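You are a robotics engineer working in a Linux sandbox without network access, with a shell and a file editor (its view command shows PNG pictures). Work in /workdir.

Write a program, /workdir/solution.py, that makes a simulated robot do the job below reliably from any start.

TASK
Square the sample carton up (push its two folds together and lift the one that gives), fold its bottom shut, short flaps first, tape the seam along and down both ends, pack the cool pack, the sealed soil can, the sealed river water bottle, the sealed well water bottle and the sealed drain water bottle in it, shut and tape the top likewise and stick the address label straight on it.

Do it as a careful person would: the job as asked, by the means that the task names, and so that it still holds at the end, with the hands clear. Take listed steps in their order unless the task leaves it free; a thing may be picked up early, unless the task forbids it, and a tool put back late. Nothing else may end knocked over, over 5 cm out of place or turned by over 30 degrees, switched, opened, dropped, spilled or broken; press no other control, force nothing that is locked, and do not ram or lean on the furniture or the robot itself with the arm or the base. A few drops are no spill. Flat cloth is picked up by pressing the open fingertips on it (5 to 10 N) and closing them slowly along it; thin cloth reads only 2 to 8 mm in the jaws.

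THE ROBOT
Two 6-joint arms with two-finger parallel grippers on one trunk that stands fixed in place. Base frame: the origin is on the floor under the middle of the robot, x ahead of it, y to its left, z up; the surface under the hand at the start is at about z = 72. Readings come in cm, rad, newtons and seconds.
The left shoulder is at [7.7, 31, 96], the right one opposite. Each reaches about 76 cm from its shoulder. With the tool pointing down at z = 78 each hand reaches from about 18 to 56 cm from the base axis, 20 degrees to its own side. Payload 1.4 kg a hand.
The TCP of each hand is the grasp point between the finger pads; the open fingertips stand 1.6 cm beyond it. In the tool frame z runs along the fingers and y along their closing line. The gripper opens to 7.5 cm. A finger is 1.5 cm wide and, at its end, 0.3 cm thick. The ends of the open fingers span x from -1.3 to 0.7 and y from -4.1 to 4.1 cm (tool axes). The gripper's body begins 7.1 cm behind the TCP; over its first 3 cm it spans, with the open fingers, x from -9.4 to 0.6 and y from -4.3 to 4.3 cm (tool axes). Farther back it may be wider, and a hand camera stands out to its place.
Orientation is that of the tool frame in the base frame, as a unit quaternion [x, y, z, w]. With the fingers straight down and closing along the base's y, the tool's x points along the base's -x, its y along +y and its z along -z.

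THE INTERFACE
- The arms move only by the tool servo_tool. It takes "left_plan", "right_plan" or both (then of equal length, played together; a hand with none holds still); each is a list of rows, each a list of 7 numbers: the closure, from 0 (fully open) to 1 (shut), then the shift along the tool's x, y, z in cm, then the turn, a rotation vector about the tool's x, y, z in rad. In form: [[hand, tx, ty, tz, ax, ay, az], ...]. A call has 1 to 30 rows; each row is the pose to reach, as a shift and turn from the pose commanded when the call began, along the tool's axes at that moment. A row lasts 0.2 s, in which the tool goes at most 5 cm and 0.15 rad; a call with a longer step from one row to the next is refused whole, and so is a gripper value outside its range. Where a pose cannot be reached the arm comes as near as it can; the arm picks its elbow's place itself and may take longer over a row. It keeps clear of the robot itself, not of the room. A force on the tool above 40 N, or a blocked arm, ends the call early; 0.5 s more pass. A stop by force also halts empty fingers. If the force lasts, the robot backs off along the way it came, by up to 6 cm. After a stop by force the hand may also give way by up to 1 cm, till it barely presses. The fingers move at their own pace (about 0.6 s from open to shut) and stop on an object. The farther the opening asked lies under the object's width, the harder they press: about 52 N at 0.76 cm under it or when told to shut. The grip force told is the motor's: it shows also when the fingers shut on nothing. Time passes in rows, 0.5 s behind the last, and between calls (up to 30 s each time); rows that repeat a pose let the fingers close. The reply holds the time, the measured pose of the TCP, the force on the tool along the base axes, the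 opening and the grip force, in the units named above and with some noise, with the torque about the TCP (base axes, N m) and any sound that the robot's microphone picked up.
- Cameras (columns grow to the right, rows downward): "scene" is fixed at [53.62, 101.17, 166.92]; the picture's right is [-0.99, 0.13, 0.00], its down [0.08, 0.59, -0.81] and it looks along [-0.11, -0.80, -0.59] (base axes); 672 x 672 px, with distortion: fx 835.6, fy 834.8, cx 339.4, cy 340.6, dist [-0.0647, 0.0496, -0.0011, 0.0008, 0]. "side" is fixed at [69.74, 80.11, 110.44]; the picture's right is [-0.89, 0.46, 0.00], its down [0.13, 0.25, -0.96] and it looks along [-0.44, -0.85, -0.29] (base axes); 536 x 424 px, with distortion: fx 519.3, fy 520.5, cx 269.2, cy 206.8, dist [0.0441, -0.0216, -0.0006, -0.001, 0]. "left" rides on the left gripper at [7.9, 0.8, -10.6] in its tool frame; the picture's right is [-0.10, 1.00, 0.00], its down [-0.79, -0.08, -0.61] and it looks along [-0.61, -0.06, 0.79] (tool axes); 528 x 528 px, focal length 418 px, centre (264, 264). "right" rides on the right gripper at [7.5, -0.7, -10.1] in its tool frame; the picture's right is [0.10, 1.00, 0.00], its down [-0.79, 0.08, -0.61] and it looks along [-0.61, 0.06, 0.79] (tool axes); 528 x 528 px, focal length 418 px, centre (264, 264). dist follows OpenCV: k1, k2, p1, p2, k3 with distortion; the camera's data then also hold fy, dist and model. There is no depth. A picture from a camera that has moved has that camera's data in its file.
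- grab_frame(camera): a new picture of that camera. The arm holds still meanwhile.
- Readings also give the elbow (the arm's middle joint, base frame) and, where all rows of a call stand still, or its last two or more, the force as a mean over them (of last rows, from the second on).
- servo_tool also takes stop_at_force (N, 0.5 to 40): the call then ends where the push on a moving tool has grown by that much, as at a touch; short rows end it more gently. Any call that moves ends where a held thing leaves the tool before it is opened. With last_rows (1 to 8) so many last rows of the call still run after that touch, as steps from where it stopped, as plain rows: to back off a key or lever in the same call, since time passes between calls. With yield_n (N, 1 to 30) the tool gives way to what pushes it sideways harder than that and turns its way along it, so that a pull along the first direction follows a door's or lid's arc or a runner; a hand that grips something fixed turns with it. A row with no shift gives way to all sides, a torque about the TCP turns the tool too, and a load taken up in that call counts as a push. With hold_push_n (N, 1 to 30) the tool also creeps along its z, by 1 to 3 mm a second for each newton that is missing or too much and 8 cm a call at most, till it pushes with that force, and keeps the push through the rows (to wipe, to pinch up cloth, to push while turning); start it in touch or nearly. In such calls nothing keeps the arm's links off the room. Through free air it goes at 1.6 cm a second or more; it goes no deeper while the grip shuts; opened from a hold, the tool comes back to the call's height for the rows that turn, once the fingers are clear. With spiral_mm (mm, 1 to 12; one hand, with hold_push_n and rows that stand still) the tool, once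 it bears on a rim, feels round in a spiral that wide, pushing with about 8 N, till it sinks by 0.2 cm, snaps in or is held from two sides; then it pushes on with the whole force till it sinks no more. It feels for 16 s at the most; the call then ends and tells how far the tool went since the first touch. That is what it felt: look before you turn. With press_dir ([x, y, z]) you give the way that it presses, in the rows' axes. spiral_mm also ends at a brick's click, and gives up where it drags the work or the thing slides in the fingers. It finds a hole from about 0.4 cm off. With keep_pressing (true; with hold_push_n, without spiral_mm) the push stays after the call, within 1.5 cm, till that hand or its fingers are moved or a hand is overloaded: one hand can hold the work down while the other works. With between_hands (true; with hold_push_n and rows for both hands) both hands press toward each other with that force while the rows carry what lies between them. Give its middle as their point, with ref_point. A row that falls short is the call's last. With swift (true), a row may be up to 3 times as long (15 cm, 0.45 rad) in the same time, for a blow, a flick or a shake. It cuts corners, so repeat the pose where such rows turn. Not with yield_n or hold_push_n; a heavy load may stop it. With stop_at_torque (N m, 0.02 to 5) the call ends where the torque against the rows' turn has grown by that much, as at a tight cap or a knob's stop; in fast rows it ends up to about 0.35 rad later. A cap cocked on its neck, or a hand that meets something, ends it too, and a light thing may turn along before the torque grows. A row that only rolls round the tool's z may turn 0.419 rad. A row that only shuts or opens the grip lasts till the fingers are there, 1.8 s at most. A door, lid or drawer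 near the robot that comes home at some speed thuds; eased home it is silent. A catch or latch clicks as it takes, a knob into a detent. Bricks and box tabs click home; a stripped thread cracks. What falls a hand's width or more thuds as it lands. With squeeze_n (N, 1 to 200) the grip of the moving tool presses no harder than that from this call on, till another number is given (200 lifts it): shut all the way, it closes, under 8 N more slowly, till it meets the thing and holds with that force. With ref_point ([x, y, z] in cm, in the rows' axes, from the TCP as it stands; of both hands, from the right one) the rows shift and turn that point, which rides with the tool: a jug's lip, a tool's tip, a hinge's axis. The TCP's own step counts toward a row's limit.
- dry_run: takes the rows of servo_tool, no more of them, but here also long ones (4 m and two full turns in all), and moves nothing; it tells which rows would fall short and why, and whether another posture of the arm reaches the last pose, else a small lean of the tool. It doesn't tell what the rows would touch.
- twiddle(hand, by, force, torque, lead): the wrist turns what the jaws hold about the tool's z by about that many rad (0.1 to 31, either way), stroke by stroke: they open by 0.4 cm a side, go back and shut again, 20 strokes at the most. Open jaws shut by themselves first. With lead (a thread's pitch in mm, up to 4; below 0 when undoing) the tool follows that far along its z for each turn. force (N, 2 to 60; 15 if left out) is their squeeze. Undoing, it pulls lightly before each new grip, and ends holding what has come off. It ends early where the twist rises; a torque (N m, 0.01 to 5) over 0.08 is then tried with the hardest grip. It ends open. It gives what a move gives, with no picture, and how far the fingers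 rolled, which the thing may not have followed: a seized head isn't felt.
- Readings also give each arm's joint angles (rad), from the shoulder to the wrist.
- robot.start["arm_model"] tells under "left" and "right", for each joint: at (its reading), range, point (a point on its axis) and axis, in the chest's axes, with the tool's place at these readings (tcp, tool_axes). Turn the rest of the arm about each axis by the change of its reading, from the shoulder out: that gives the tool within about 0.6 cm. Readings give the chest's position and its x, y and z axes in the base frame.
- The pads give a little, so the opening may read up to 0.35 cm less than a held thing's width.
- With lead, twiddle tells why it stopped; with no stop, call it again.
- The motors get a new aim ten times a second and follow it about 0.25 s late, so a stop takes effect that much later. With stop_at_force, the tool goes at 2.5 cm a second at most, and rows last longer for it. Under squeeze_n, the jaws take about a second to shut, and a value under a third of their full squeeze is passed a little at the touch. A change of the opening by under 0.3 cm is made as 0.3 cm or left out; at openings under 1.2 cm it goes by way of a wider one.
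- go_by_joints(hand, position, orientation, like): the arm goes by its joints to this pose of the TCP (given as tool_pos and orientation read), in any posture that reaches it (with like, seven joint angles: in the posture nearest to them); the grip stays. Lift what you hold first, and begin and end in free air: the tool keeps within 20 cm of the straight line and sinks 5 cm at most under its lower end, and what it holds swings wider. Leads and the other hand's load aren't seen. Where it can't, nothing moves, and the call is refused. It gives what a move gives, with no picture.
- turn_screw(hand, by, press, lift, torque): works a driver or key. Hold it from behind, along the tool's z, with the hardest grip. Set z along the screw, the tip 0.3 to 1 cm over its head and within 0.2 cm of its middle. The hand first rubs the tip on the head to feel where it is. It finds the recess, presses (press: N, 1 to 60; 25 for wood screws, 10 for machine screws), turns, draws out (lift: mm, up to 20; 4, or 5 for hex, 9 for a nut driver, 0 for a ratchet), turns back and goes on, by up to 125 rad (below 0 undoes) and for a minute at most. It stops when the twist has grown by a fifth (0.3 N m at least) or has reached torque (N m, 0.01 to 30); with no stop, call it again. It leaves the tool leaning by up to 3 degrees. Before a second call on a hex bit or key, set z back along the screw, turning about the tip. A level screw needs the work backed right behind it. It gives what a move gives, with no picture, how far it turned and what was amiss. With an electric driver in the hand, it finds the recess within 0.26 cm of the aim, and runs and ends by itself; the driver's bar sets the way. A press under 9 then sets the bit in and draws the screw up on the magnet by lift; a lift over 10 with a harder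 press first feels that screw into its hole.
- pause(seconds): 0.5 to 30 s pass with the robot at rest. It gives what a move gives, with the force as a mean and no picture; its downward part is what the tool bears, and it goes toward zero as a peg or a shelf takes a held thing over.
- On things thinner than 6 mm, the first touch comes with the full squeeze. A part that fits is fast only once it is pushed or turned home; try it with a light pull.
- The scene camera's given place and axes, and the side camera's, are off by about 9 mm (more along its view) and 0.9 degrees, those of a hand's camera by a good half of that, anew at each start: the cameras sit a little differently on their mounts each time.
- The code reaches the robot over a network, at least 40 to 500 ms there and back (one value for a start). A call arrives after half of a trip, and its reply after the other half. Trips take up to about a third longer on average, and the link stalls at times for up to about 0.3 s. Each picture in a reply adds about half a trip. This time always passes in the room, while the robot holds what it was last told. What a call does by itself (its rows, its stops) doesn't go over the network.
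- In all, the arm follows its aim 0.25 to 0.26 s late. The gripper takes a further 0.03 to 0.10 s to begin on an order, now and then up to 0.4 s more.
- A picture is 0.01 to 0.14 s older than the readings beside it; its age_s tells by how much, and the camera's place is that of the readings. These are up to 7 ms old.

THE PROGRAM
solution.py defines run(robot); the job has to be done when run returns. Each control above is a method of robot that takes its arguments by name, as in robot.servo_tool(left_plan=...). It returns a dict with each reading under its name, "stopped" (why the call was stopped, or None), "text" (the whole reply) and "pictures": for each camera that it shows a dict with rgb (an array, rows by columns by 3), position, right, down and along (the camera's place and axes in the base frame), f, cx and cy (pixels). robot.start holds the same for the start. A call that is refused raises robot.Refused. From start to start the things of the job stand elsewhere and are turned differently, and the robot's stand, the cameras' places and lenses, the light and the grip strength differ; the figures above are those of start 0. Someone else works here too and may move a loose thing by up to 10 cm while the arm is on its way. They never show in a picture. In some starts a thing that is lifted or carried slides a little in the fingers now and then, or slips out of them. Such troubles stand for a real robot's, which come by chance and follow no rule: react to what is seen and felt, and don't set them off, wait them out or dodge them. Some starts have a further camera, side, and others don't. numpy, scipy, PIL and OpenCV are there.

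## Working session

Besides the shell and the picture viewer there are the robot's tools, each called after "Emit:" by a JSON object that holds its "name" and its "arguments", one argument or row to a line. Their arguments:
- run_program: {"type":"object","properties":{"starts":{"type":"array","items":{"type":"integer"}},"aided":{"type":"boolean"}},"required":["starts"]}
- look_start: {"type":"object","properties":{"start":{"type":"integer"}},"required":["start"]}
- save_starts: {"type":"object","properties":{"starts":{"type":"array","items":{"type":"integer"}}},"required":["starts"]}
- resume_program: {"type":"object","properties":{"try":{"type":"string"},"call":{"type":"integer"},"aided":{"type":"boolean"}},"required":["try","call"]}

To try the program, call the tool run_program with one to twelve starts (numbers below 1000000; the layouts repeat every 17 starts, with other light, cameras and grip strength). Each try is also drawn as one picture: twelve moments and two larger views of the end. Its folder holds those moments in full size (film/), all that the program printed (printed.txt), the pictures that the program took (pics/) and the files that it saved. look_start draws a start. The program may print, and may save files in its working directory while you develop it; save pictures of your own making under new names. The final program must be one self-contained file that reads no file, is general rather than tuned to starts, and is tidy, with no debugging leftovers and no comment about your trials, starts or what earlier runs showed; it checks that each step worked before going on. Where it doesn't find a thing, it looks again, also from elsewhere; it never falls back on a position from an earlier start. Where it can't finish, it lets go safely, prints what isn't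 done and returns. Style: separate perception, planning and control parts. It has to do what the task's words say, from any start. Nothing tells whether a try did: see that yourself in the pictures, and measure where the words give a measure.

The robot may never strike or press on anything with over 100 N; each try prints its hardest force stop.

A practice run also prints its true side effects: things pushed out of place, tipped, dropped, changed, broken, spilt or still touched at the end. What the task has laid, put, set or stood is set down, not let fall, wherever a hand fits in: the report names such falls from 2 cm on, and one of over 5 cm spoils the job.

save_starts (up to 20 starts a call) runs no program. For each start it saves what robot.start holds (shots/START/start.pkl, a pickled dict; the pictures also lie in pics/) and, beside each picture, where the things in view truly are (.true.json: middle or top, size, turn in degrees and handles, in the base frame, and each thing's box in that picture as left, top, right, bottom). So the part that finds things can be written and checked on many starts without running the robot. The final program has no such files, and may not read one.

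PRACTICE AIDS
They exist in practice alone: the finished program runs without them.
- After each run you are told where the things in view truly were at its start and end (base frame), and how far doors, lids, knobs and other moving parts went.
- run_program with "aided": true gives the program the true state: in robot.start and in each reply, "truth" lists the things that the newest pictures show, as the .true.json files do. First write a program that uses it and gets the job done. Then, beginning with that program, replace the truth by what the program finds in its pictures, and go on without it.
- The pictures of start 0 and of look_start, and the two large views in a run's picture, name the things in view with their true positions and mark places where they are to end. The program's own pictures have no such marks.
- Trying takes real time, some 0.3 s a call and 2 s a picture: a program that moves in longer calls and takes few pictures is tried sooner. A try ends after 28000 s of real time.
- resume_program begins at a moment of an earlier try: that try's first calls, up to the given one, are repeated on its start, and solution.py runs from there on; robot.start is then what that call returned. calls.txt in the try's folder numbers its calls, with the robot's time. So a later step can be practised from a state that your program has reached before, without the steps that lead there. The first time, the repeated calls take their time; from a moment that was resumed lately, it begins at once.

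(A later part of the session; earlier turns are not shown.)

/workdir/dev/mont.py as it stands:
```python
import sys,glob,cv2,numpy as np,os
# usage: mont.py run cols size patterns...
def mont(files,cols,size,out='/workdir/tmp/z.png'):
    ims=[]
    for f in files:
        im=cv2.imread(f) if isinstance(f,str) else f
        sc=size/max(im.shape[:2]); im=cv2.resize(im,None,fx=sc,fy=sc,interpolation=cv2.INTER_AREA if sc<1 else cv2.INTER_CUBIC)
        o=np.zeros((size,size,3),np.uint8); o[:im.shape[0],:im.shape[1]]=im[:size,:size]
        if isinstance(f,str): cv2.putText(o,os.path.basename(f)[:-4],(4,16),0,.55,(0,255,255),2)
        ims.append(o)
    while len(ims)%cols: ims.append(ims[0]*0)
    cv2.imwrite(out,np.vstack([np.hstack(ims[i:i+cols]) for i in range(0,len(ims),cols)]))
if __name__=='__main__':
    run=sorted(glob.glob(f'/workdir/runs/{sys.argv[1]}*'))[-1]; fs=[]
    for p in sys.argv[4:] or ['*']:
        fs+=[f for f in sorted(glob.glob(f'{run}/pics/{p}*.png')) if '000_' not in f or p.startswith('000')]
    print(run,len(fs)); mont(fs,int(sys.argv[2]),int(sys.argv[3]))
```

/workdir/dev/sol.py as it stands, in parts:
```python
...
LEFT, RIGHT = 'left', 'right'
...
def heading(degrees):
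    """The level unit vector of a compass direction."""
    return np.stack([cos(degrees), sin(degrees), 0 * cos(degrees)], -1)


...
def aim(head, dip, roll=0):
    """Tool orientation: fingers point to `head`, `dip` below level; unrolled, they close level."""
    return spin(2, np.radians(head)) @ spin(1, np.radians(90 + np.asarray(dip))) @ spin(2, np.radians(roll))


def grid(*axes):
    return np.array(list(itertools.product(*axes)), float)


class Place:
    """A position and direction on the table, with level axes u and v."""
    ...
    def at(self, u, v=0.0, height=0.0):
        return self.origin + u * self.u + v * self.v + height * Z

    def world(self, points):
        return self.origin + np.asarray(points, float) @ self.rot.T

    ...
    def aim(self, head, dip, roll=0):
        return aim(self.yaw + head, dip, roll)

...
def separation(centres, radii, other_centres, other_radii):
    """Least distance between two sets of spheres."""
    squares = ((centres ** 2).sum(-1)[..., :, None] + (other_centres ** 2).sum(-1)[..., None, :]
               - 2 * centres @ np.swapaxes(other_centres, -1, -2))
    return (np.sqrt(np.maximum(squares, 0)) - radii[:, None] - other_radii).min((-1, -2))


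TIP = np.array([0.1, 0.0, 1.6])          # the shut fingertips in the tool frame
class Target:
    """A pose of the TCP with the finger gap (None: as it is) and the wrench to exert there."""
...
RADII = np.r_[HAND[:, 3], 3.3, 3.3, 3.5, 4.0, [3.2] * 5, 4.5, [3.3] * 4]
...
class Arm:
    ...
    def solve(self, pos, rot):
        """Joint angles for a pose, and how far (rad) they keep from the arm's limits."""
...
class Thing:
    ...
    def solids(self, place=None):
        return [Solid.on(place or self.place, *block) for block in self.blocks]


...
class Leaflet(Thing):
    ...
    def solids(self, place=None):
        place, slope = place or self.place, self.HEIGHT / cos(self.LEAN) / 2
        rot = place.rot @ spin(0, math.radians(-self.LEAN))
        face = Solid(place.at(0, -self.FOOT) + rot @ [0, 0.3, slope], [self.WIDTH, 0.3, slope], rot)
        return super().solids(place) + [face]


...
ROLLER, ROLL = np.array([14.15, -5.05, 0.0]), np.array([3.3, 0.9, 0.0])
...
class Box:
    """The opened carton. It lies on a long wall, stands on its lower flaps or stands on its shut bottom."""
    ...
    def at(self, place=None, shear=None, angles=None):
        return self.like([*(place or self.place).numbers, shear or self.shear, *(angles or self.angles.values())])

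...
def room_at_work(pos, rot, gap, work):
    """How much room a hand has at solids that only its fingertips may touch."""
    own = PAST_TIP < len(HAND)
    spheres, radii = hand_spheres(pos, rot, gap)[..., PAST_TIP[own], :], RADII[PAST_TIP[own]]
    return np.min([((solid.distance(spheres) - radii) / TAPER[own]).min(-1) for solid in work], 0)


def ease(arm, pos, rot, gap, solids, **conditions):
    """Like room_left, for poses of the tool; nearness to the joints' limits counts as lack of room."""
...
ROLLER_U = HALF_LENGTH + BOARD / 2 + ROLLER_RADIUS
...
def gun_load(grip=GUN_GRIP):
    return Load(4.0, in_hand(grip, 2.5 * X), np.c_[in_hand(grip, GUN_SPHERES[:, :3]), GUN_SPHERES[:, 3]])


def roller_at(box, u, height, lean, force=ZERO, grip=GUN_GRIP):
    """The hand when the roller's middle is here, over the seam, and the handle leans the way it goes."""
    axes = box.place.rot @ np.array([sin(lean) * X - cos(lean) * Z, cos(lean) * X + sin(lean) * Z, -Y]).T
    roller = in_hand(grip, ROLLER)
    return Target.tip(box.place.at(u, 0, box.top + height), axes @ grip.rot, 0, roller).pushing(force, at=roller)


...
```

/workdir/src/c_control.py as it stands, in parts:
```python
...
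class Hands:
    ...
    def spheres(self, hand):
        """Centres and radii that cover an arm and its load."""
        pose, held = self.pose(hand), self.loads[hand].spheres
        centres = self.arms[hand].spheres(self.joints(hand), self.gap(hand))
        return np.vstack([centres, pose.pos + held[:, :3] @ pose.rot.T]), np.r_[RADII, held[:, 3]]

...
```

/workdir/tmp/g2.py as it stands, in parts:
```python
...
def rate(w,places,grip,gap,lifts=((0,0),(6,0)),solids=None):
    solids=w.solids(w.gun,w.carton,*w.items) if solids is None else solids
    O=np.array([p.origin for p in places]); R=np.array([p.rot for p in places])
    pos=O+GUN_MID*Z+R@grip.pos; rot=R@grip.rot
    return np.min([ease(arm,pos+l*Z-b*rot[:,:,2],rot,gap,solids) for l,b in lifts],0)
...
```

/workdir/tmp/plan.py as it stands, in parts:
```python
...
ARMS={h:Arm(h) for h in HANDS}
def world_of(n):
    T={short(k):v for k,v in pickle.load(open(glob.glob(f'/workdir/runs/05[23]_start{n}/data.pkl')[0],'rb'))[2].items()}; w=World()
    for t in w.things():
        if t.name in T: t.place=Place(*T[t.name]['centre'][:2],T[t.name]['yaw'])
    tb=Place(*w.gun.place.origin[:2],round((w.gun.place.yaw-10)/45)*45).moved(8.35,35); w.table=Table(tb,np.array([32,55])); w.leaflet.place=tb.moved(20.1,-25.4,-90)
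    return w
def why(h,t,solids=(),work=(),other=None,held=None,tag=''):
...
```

```bash
cd /workdir; dev/lg 070 60 | grep -v -e pic -e park; rm -f tmp/z.png; python3 dev/mont.py 070 5 280
```

```text
/workdir/runs/070_start0
resume (np.float64(0.04925444142410079), '/workdir/runs/066_start0/state/193.pkl', 193)
#196 todo R 11,-59,81 e-0.2,0.1,-0.1 a1 g6.0 
#197 todo R 11,-59,75 e-0.3,0.1,-0.2 a1 g6.0 
  gun  [4.7, -50.8, 74.9] -35.0 0 True
#199 todo R 11,-59,75 e-0.5,-0.1,-0.2 a1 g1.4 
  gun 4 [-0.6, -57.8, 74.9] -1.0 0 True
#201 todo R 10,-60,75 e-0.4,-0.0,-0.2 a2 g1.4 
  gun [  0.9 -53.4 340.5] [-1.5, -60.6, 74.9] 11.0 0 True
#203 todo R 11,-59,75 e-0.7,-0.2,-0.2 a2 g1.4 
  gun [  3.8 -50.7 325.5] [-0.8, -58.5, 74.9] 1.0 0 True
#205 todo R 11,-59,75 e-0.4,-0.1,-0.2 a1 g6.0 
#206 todo R 11,-59,79 e-0.3,-0.0,0.0 a1 g6.0 
#207 todo R 12,-62,75 e-0.2,0.1,0.2 a1 g6.0 
  gun  [-0.8, -58.5, 74.9] 1.0 0 True
#209 todo R 12,-62,75 e-0.3,0.1,0.2 a1 g2.3 
  gun 2 [-0.8, -58.4, 74.9] 2.0 1 True
#211 todo R 11,-63,75 e-0.3,0.0,0.2 a1 g2.3 
  gun [ -1.6 -62.3  16. ] [-1.5, -61.6, 74.9] 14.0 0 True
#213 todo R 12,-62,75 e-0.2,-0.6,0.1 a2 g2.3 
  gun [ -0.8 -58.5   1. ] [-1.0, -61.0, 74.9] 10.0 0 True
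#215 todo R 12,-62,75 e-0.1,-0.5,0.1 a1 g6.0 
#216 todo R 12,-62,79 e-0.3,0.0,-0.2 a1 g6.0 
#217 todo R 14,-64,76 e-0.2,-0.4,0.4 a1 g6.0 
  gun  [-1.0, -61.0, 74.9] 10.0 0 True
#219 todo R 14,-64,76 e-0.3,-0.1,-0.1 a1 g2.4 
  gun 0 [-1.0, -61.0, 74.9] 10.0 0 True
#221 todo R 14,-64,76 e-0.2,-0.0,0.0 a2 g2.4 
  gun [ -1.1 -64.9  25. ] [-1.0, -61.1, 74.9] 11.0 0 True
#223 todo R 14,-64,76 e-0.2,-0.7,0.1 a1 g2.4 
  gun [ -1. -61.  10.] [-0.6, -60.4, 74.9] 5.0 0 True
#225 todo R 14,-64,76 e-0.3,-0.2,0.1 a1 g6.0 
#226 todo R 14,-64,80 e-0.2,-0.4,-0.3 a1 g6.0 
== checkpoint 226 end t=528
/workdir/runs/070_start0 13
```

View /workdir/tmp/z.png

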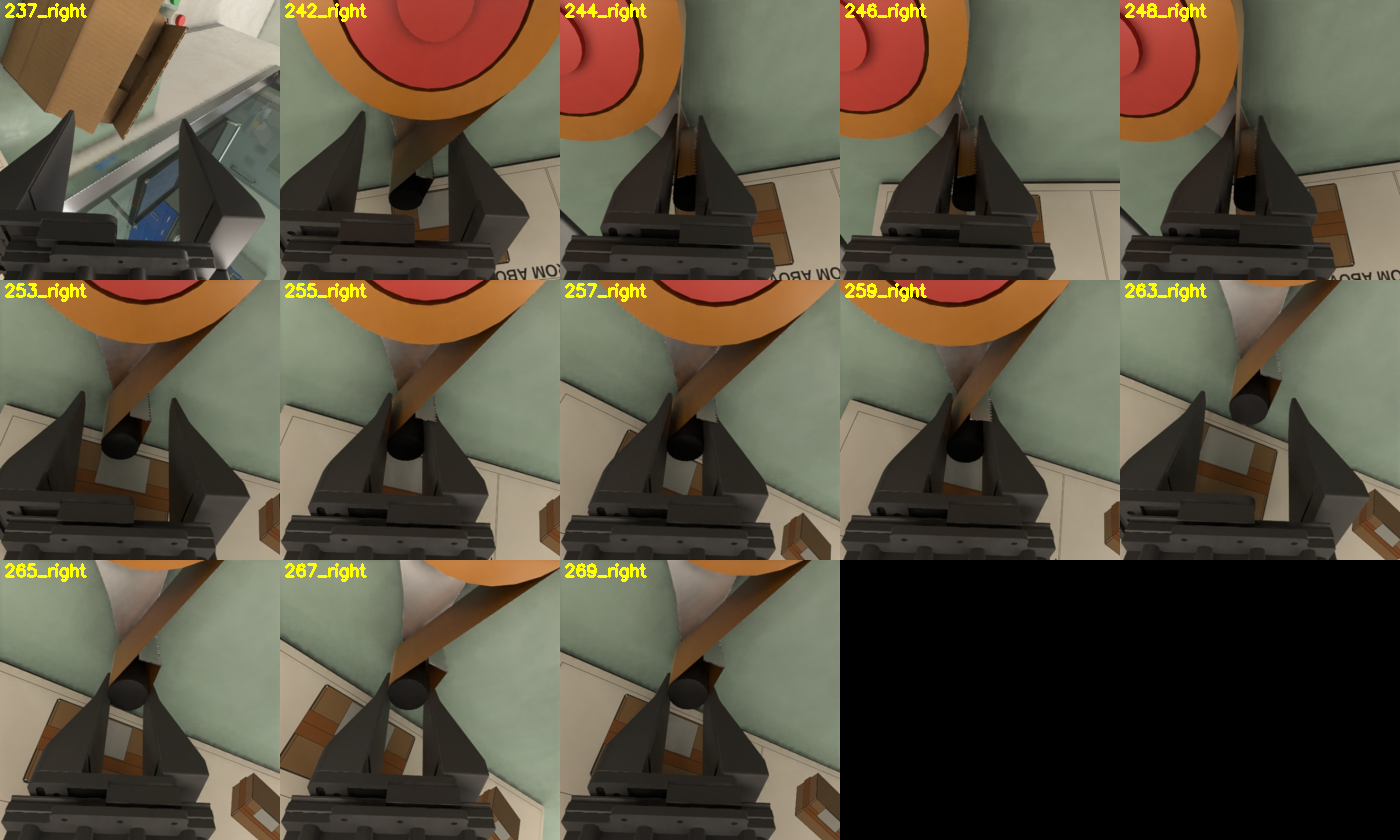

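```bash
cd /workdir/tmp; cat > g3.py <<'EOF'
from g2 import *
for n in (0,1,2,4,6,7,9,10,11,14,15,16):
    w=world_of(n); g=w.gun.place
    hh=[(round(float(rate(w,[g],Target.tip(ROLLER+.73*heading(117)+.8*Z,aim(hd,dip,ro)),6.2)[0]),1),hd,dip,ro) for hd in (27,207) for dip in (90,80,70,60,50,40) for ro in (0,180)]
    print(n,sorted(hh)[::-1][:3])
    if n==10:
        for _,hd,dip,ro in sorted(hh)[::-1][:3]:
            G=Target.tip(ROLLER+.73*heading(117)+.8*Z,aim(hd,dip,ro),6.2); why(RIGHT,Target(g.world(G.pos+GUN_MID*Z),g.rot@G.rot,6.2),w.solids(w.gun,w.carton))
        print(sorted([(round(float(rate(w,[g],Target.tip(ROLLER+1*Z,aim(hd,dip,ro)),4.4)[0]),1),hd,dip,ro) for hd in range(0,360,10) for dip in (90,80,70,60,50,40) for ro in (0,180)])[::-1][:12])
EOF
python3 g3.py
```

```text
0 [(3.8, 27, 70, 180), (3.8, 27, 60, 180), (3.8, 27, 60, 0)]
1 [(3.8, 27, 70, 180), (3.8, 27, 60, 180), (3.8, 27, 60, 0)]
2 [(3.8, 27, 70, 180), (3.8, 27, 60, 180), (3.8, 27, 60, 0)]
4 [(3.8, 27, 70, 180), (3.8, 27, 60, 180), (3.8, 27, 60, 0)]
6 [(3.8, 27, 60, 0), (3.8, 27, 50, 0), (3.8, 27, 40, 0)]
7 [(3.8, 27, 60, 0), (3.8, 27, 50, 0), (3.8, 27, 40, 0)]
9 [(3.8, 27, 50, 0), (3.8, 27, 40, 0), (2.7, 27, 60, 0)]
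10 [(0.9, 27, 80, 0), (-0.2, 27, 70, 0), (-0.5, 207, 90, 180)]
     {'trunk': 0.9, 'solids': 1.1, 'all': 0.9} [-49.  13. 144.  16.  83. -41.]
     {'trunk': -0.2, 'solids': 2.7, 'all': -0.2} [-55.   8. 151.   7.  76. -45.]
     {'trunk': 2.3, 'solids': -0.5, 'all': -0.5} [-45.  19. 135.  25.  90. -37.]
[(2.1, 80, 60, 180), (2.1, 70, 50, 180), (2.0, 80, 70, 180), (1.9, 90, 80, 180), (1.7, 70, 60, 180), (1.6, 300, 80, 0), (1.6, 260, 60, 180), (1.5, 280, 90, 0), (1.5, 100, 90, 180), (1.4, 310, 80, 0), (1.4, 80, 50, 180), (1.4, 30, 80, 0)]
11 [(3.8, 27, 70, 180), (3.8, 27, 60, 180), (3.8, 27, 60, 0)]
14 [(3.8, 27, 60, 0), (3.8, 27, 50, 0), (3.8, 27, 40, 0)]
15 [(-8.5, 27, 40, 180), (-9.7, 27, 50, 180), (-10.5, 27, 40, 0)]
16 [(3.8, 27, 70, 180), (3.8, 27, 60, 180), (3.8, 27, 60, 0)]
```

```bash
cd /workdir
cd tmp; cat > t1.py <<'EOF'
from plan import *
held=gun_load().spheres
def rsph(t):
    q,lee=ARMS[RIGHT].solve(t.pos,t.rot); return np.vstack([ARMS[RIGHT].spheres(q,2.2),t.pos+held[:,:3]@t.rot.T]),np.r_[RADII,held[:,3]]
if __name__=='__main__':
 for on in (True,False):
  for W in [(40,-16,-76),(40,-16,-60),(44,-16,-76),(44,-16,-60),(44,-16,-45),(44,-8,-60),(44,-24,-60),(48,-8,-68),(40,-4,-60),(40,-4,-76)]:
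    box=Box(Place(*W),90,on_flaps=on); out=[]
    stops=[(3.5,1.2,10),(-3,1.2,20),(-8,1.2,38),(-ROLLER_U,1,54),(-ROLLER_U,-4.8,54),(-ROLLER_U-3,-4.8,38)]
    R=[roller_at(box,*s) for s in stops]; er=min(ease(ARMS[RIGHT],t.pos,t.rot,2.2,[],held=held) for t in R+[roller_at(box,ROLLER_U+3,-4.8,10)])
    C=np.vstack([rsph(t)[0] for t in R]); r=np.concatenate([rsph(t)[1] for t in R])
    st=grid((3,0,-3,-6),(-20,-35,-50,-65,-80),(30,45,60,75),(0,45,-45,90,-90))
    rot=aim(box.place.yaw+st[:,1],st[:,2],st[:,3]); pos=np.array([box.place.at(u,5.4,box.top) for u in st[:,0]])-rot@TIP
    e=np.minimum(ease(ARMS[LEFT],pos,rot,0,[],other=(C,r)),1.5+room_at_work(pos,rot,0*st[:,0],box.at(angles=dict.fromkeys(SIDES,90.)).solids()))
    print(on,W,'R %.1f'%er,*[f'u{u}: {e[st[:,0]==u].max():.1f} {st[st[:,0]==u][e[st[:,0]==u].argmax()][1:]}' for u in (3,0,-3,-6)])
EOF
python3 t1.py
```

```text
True (40, -16, -76) R 6.0 u3: -8.0 [-20.  30. -90.] u0: -6.6 [-35.  30. -90.] u-3: -6.4 [-35.  30. -90.] u-6: -6.4 [-35.  30. -90.]
True (40, -16, -60) R 5.4 u3: -6.4 [-35.  30. -90.] u0: -5.3 [-50.  30. -90.] u-3: -5.3 [-50.  30. -90.] u-6: -5.3 [-50.  30. -90.]
True (44, -16, -76) R 7.6 u3: -8.0 [-20.  30. -90.] u0: -8.0 [-20.  30. -90.] u-3: -8.0 [-20.  30. -90.] u-6: -7.9 [-35.  30. -90.]
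True (44, -16, -60) R 8.6 u3: -6.4 [-35.  30. -90.] u0: -6.4 [-35.  30. -90.] u-3: -6.4 [-35.  30. -90.] u-6: -5.3 [-50.  30. -90.]
True (44, -16, -45) R 6.2 u3: -5.3 [-50.  30. -90.] u0: -5.3 [-50.  30. -90.] u-3: -4.6 [-65.  30. -90.] u-6: -4.6 [-65.  30. -90.]
True (44, -8, -60) R 8.0 u3: -6.4 [-35.  30. -90.] u0: -6.4 [-35.  30. -90.] u-3: -5.3 [-50.  30. -90.] u-6: -5.3 [-50.  30. -90.]
True (44, -24, -60) R 9.6 u3: -8.0 [-20.  30. -90.] u0: -6.4 [-35.  30. -90.] u-3: -6.4 [-35.  30. -90.] u-6: -6.4 [-35.  30. -90.]
True (48, -8, -68) R 9.6 u3: -8.0 [-20.  30. -90.] u0: -7.9 [-35.  30. -45.] u-3: -6.4 [-35.  30. -90.] u-6: -6.4 [-35.  30. -90.]
True (40, -4, -60) R 5.2 u3: -5.3 [-50.  30. -90.] u0: -5.3 [-50.  30. -90.] u-3: -5.3 [-50.  30. -90.] u-6: -5.3 [-50.  30. -90.]
True (40, -4, -76) R -0.1 u3: -6.4 [-35.  30. -90.] u0: -6.4 [-35.  30. -90.] u-3: -6.4 [-35.  30. -90.] u-6: -6.4 [-35.  30. -90.]
False (40, -16, -76) R 3.8 u3: -7.9 [-35.  30. -45.] u0: -6.4 [-35.  30. -90.] u-3: -6.4 [-35.  30. -90.] u-6: -6.4 [-35.  30. -90.]
False (40, -16, -60) R 0.8 u3: -6.4 [-35.  30. -90.] u0: -5.3 [-50.  30. -90.] u-3: -5.3 [-50.  30. -90.] u-6: -5.3 [-50.  30. -90.]
False (44, -16, -76) R 4.2 u3: -8.0 [-20.  30. -90.] u0: -8.0 [-20.  30. -90.] u-3: -7.9 [-35.  30. -45.] u-6: -6.4 [-35.  30. -90.]
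False (44, -16, -60) R 3.4 u3: -6.4 [-35.  30. -90.] u0: -6.4 [-35.  30. -90.] u-3: -5.3 [-50.  30. -90.] u-6: -5.3 [-50.  30. -90.]
False (44, -16, -45) R 1.5 u3: -5.3 [-50.  30. -90.] u0: -5.3 [-50.  30. -90.] u-3: -4.6 [-65.  30. -90.] u-6: -4.6 [-65.  30. -90.]
False (44, -8, -60) R 3.4 u3: -6.4 [-35.  30. -90.] u0: -5.3 [-50.  30. -90.] u-3: -5.3 [-50.  30. -90.] u-6: -5.3 [-50.  30. -90.]
False (44, -24, -60) R 3.4 u3: -8.0 [-20.  30. -90.] u0: -6.4 [-35.  30. -90.] u-3: -6.4 [-35.  30. -90.] u-6: -5.7 [-50.  30. -90.]
False (48, -8, -68) R 4.2 u3: -8.0 [-20.  30. -90.] u0: -7.3 [-35.  30. -90.] u-3: -6.4 [-35.  30. -90.] u-6: -6.4 [-35.  30. -90.]
False (40, -4, -60) R 0.8 u3: -5.3 [-50.  30. -90.] u0: -5.3 [-50.  30. -90.] u-3: -5.2 [-65.  30. -90.] u-6: -5.3 [-50.  30. -90.]
False (40, -4, -76) R 3.2 u3: -6.4 [-35.  30. -90.] u0: -6.4 [-35.  30. -90.] u-3: -6.4 [-35.  30. -90.] u-6: -6.4 [-35.  30. -90.]
```

```bash
cd /workdir/tmp; cat > t2.py <<'EOF'
from t1 import *
box=Box(Place(44,-16,-60),90); box.angles=dict.fromkeys(SIDES,90.)
print(box.solids()[0].centre,box.solids()[0].half,box.top)
stops=[(3.5,1.2,10),(-3,1.2,20),(-8,1.2,38),(-ROLLER_U,1,54),(-ROLLER_U,-4.8,54),(-ROLLER_U-3,-4.8,38)]
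for st in ((0,-45,55,0),(0,-65,55,0),(0,-20,55,0),(0,-45,75,0),(0,-65,40,0)):
    t=Target.tip(box.place.at(st[0],5.4,box.top),box.place.aim(*st[1:]),0); why(LEFT,t,work=box.solids(),tag=st)
    S=ARMS[LEFT].spheres(ARMS[LEFT].solve(t.pos,t.rot)[0]); print([round(float(separation(S,RADII,*rsph(roller_at(box,*s)))),1) for s in stops])
EOF
python3 t2.py
```

```text
[ 44.  -16.   81.2] [11.9  8.4  9.2] 18.37
    (0, -45, 55, 0) {'ik': -10.5, 'work0@[-0.3  0.5 -1.2]': -0.8} [ 40.  70.  14.  79.  59. -61.]
[3.3, -1.9, -2.0, -4.3, -5.8, -3.0]
    (0, -65, 55, 0) {'ik': -18.2, 'work0@[-0.3  0.5 -1.2]': -4.5} [ 39.  71.  14.  92.  55. -85.]
[5.6, -1.1, -2.8, -4.6, -5.8, -3.0]
    (0, -20, 55, 0) {'ik': -2.9} [ 41.  70.  14.  68.  69. -33.]
[0.7, -2.5, -1.9, -3.6, -4.9, -3.1]
    (0, -45, 75, 0) {'ik': -19.1, 'work0@[-1.4  0.3 -0.3]': -5.2} [ 45.  70.  14.  88.  77. -59.]
[3.1, -1.9, -3.9, -4.6, -4.1, -3.7]
    (0, -65, 40, 0) {'ik': -17.2, 'work0@[-0.3  0.5 -1.2]': -4.4} [ 35.  74.  14.  93.  40. -90.]
[6.8, 0.7, -2.5, -3.1, -4.2, -1.4]
```

```bash
cd /workdir/tmp; cat > t3.py <<'EOF'
from t1 import *
st=grid((2,-2,-5),(10,-5,-20,-35,-50),(25,35,45,60,75),(0,45,-45))
def test(W,on):
    box=Box(Place(*W),90,on_flaps=on); box.angles=dict.fromkeys(SIDES,90.)
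    stops=[(3.5,1.2,10),(-3,1.2,20),(-8,1.2,38),(-ROLLER_U,1,54),(-ROLLER_U,-4.8,54),(-ROLLER_U-3,-4.8,38)]
    R=[roller_at(box,*s) for s in stops]; er=min(ease(ARMS[RIGHT],t.pos,t.rot,2.2,[],held=held) for t in R+[roller_at(box,ROLLER_U+3,-4.8,10)])
    C=np.vstack([rsph(t)[0] for t in R]); r=np.concatenate([rsph(t)[1] for t in R])
    rot=aim(box.place.yaw+st[:,1],st[:,2],st[:,3]); pos=np.array([box.place.at(u,6,box.top) for u in st[:,0]])-rot@TIP
    e=np.minimum(ease(ARMS[LEFT],pos,rot,0,[],other=(C,r)),2.5+room_at_work(pos,rot,0*st[:,0],box.solids()))
    return er,e.max(),st[e.argmax()]
for yaw in (-30,-45,-60,-75):
  print('yaw',yaw)
  for x in (34,40,46,52):
    s=f'x{x} '
    for y in (-20,-14,-8,-2,4,10):
        a,b=test((x,y,yaw),True),test((x,y,yaw),False); s+=f'| {min(a[0],b[0]):4.1f} {min(a[1],b[1]):4.1f} '
    print(s,a[2],b[2])
EOF
python3 t3.py
```

```text
yaw -30
x34 | -1.0  3.1 | -2.1  3.1 | -5.4  3.1 | -5.5  3.1 | -5.0  3.1 | -3.4  0.2  [  2. -50.  25. -45.] [ -5. -50.  25. -45.]
x40 | -2.0  3.1 |  0.6  3.1 |  0.1  3.1 | -0.1  3.1 | -0.3  3.1 | -3.0 -0.0  [ -5. -50.  35.  45.] [ -5. -50.  35.  45.]
x46 | -2.0  3.1 |  2.2  3.1 |  2.2  3.1 |  2.2  3.1 |  2.2  3.1 |  0.8  0.9  [ -5. -20.  25. -45.] [ -5. -35.  25.   0.]
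x52 | -0.2  3.1 |  3.9  3.1 |  4.2  3.1 |  4.2  3.1 |  4.2  3.1 |  2.5  1.7  [ -5. -35.  25. -45.] [ -5. -35.  35. -45.]
yaw -45
x34 | -2.7  3.1 | -4.0  3.1 | -3.2  3.1 | -2.0  1.7 | -4.9 -0.7 | -7.5 -0.2  [ -5. -35.  35.  45.] [-5. -5. 25. 45.]
x40 |  0.6  3.1 |  0.6  3.1 |  0.6  3.1 |  0.6  1.8 | -1.6 -0.2 | -4.0 -0.1  [ -5. -35.  35.  45.] [ -5. -35.  35.  45.]
x46 |  2.9  3.1 |  2.9  3.1 |  2.9  3.1 |  2.9  2.3 |  2.9 -0.1 | -0.9 -0.1  [ -5. -35.  35.  45.] [ -5. -35.  35.  45.]
x52 |  4.2  2.9 |  4.2  3.1 |  4.2  2.9 |  4.2  1.5 |  4.2  1.2 |  4.1 -0.1  [ -5. -35.  35.  45.] [ -5. -35.  35.  45.]
yaw -60
x34 |  0.6  3.1 |  0.6  3.1 |  0.6  1.5 | -1.4 -0.8 | -5.7 -0.1 | -9.7 -0.1  [  2. -50.  25.   0.] [  2. -50.  25.   0.]
x40 |  0.8  2.9 |  0.8  2.0 |  0.8  1.5 |  0.8 -0.5 | -3.3 -0.1 | -8.9 -0.2  [ -2. -50.  35.   0.] [ -2. -35.  75.  45.]
x46 |  4.2  1.6 |  4.2  1.3 |  4.2  1.2 |  4.2 -0.8 |  1.6 -0.1 | -9.7 -0.0  [ -5. -20.  25.  45.] [ -5. -20.  25.  45.]
x52 |  4.2 -0.0 |  4.2 -0.2 |  4.2 -0.3 |  4.2 -0.3 | -0.7 -0.1 | -11.8 -0.5  [ -5. -35.  45.   0.] [ -5. -50.  60.   0.]
yaw -75
x34 |  0.6  1.2 |  0.6 -0.4 | -0.9 -0.2 | -4.5 -0.4 | -16.1 -0.5 | -27.8 -0.3  [  2. -20.  45.  45.] [ -5. -50.  35. -45.]
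x40 |  3.5 -0.4 |  3.5 -0.3 |  3.5 -0.2 | -2.8 -0.5 | -14.3 -0.6 | -26.0 -0.2  [ -5. -35.  45. -45.] [ -5. -35.  35.   0.]
x46 |  4.2 -1.3 |  4.2 -0.4 |  4.2 -0.3 | -4.1 -0.1 | -15.3 -0.3 | -26.7 -0.5  [ 2. -5. 75.  0.] [ -2. -35.  60. -45.]
x52 |  4.2 -0.6 |  4.2 -1.0 |  3.5 -0.2 | -7.2 -0.1 | -18.1 -0.0 | -29.1 -0.2  [ -2.  -5.  45. -45.] [ -2. -20.  25.   0.]
```

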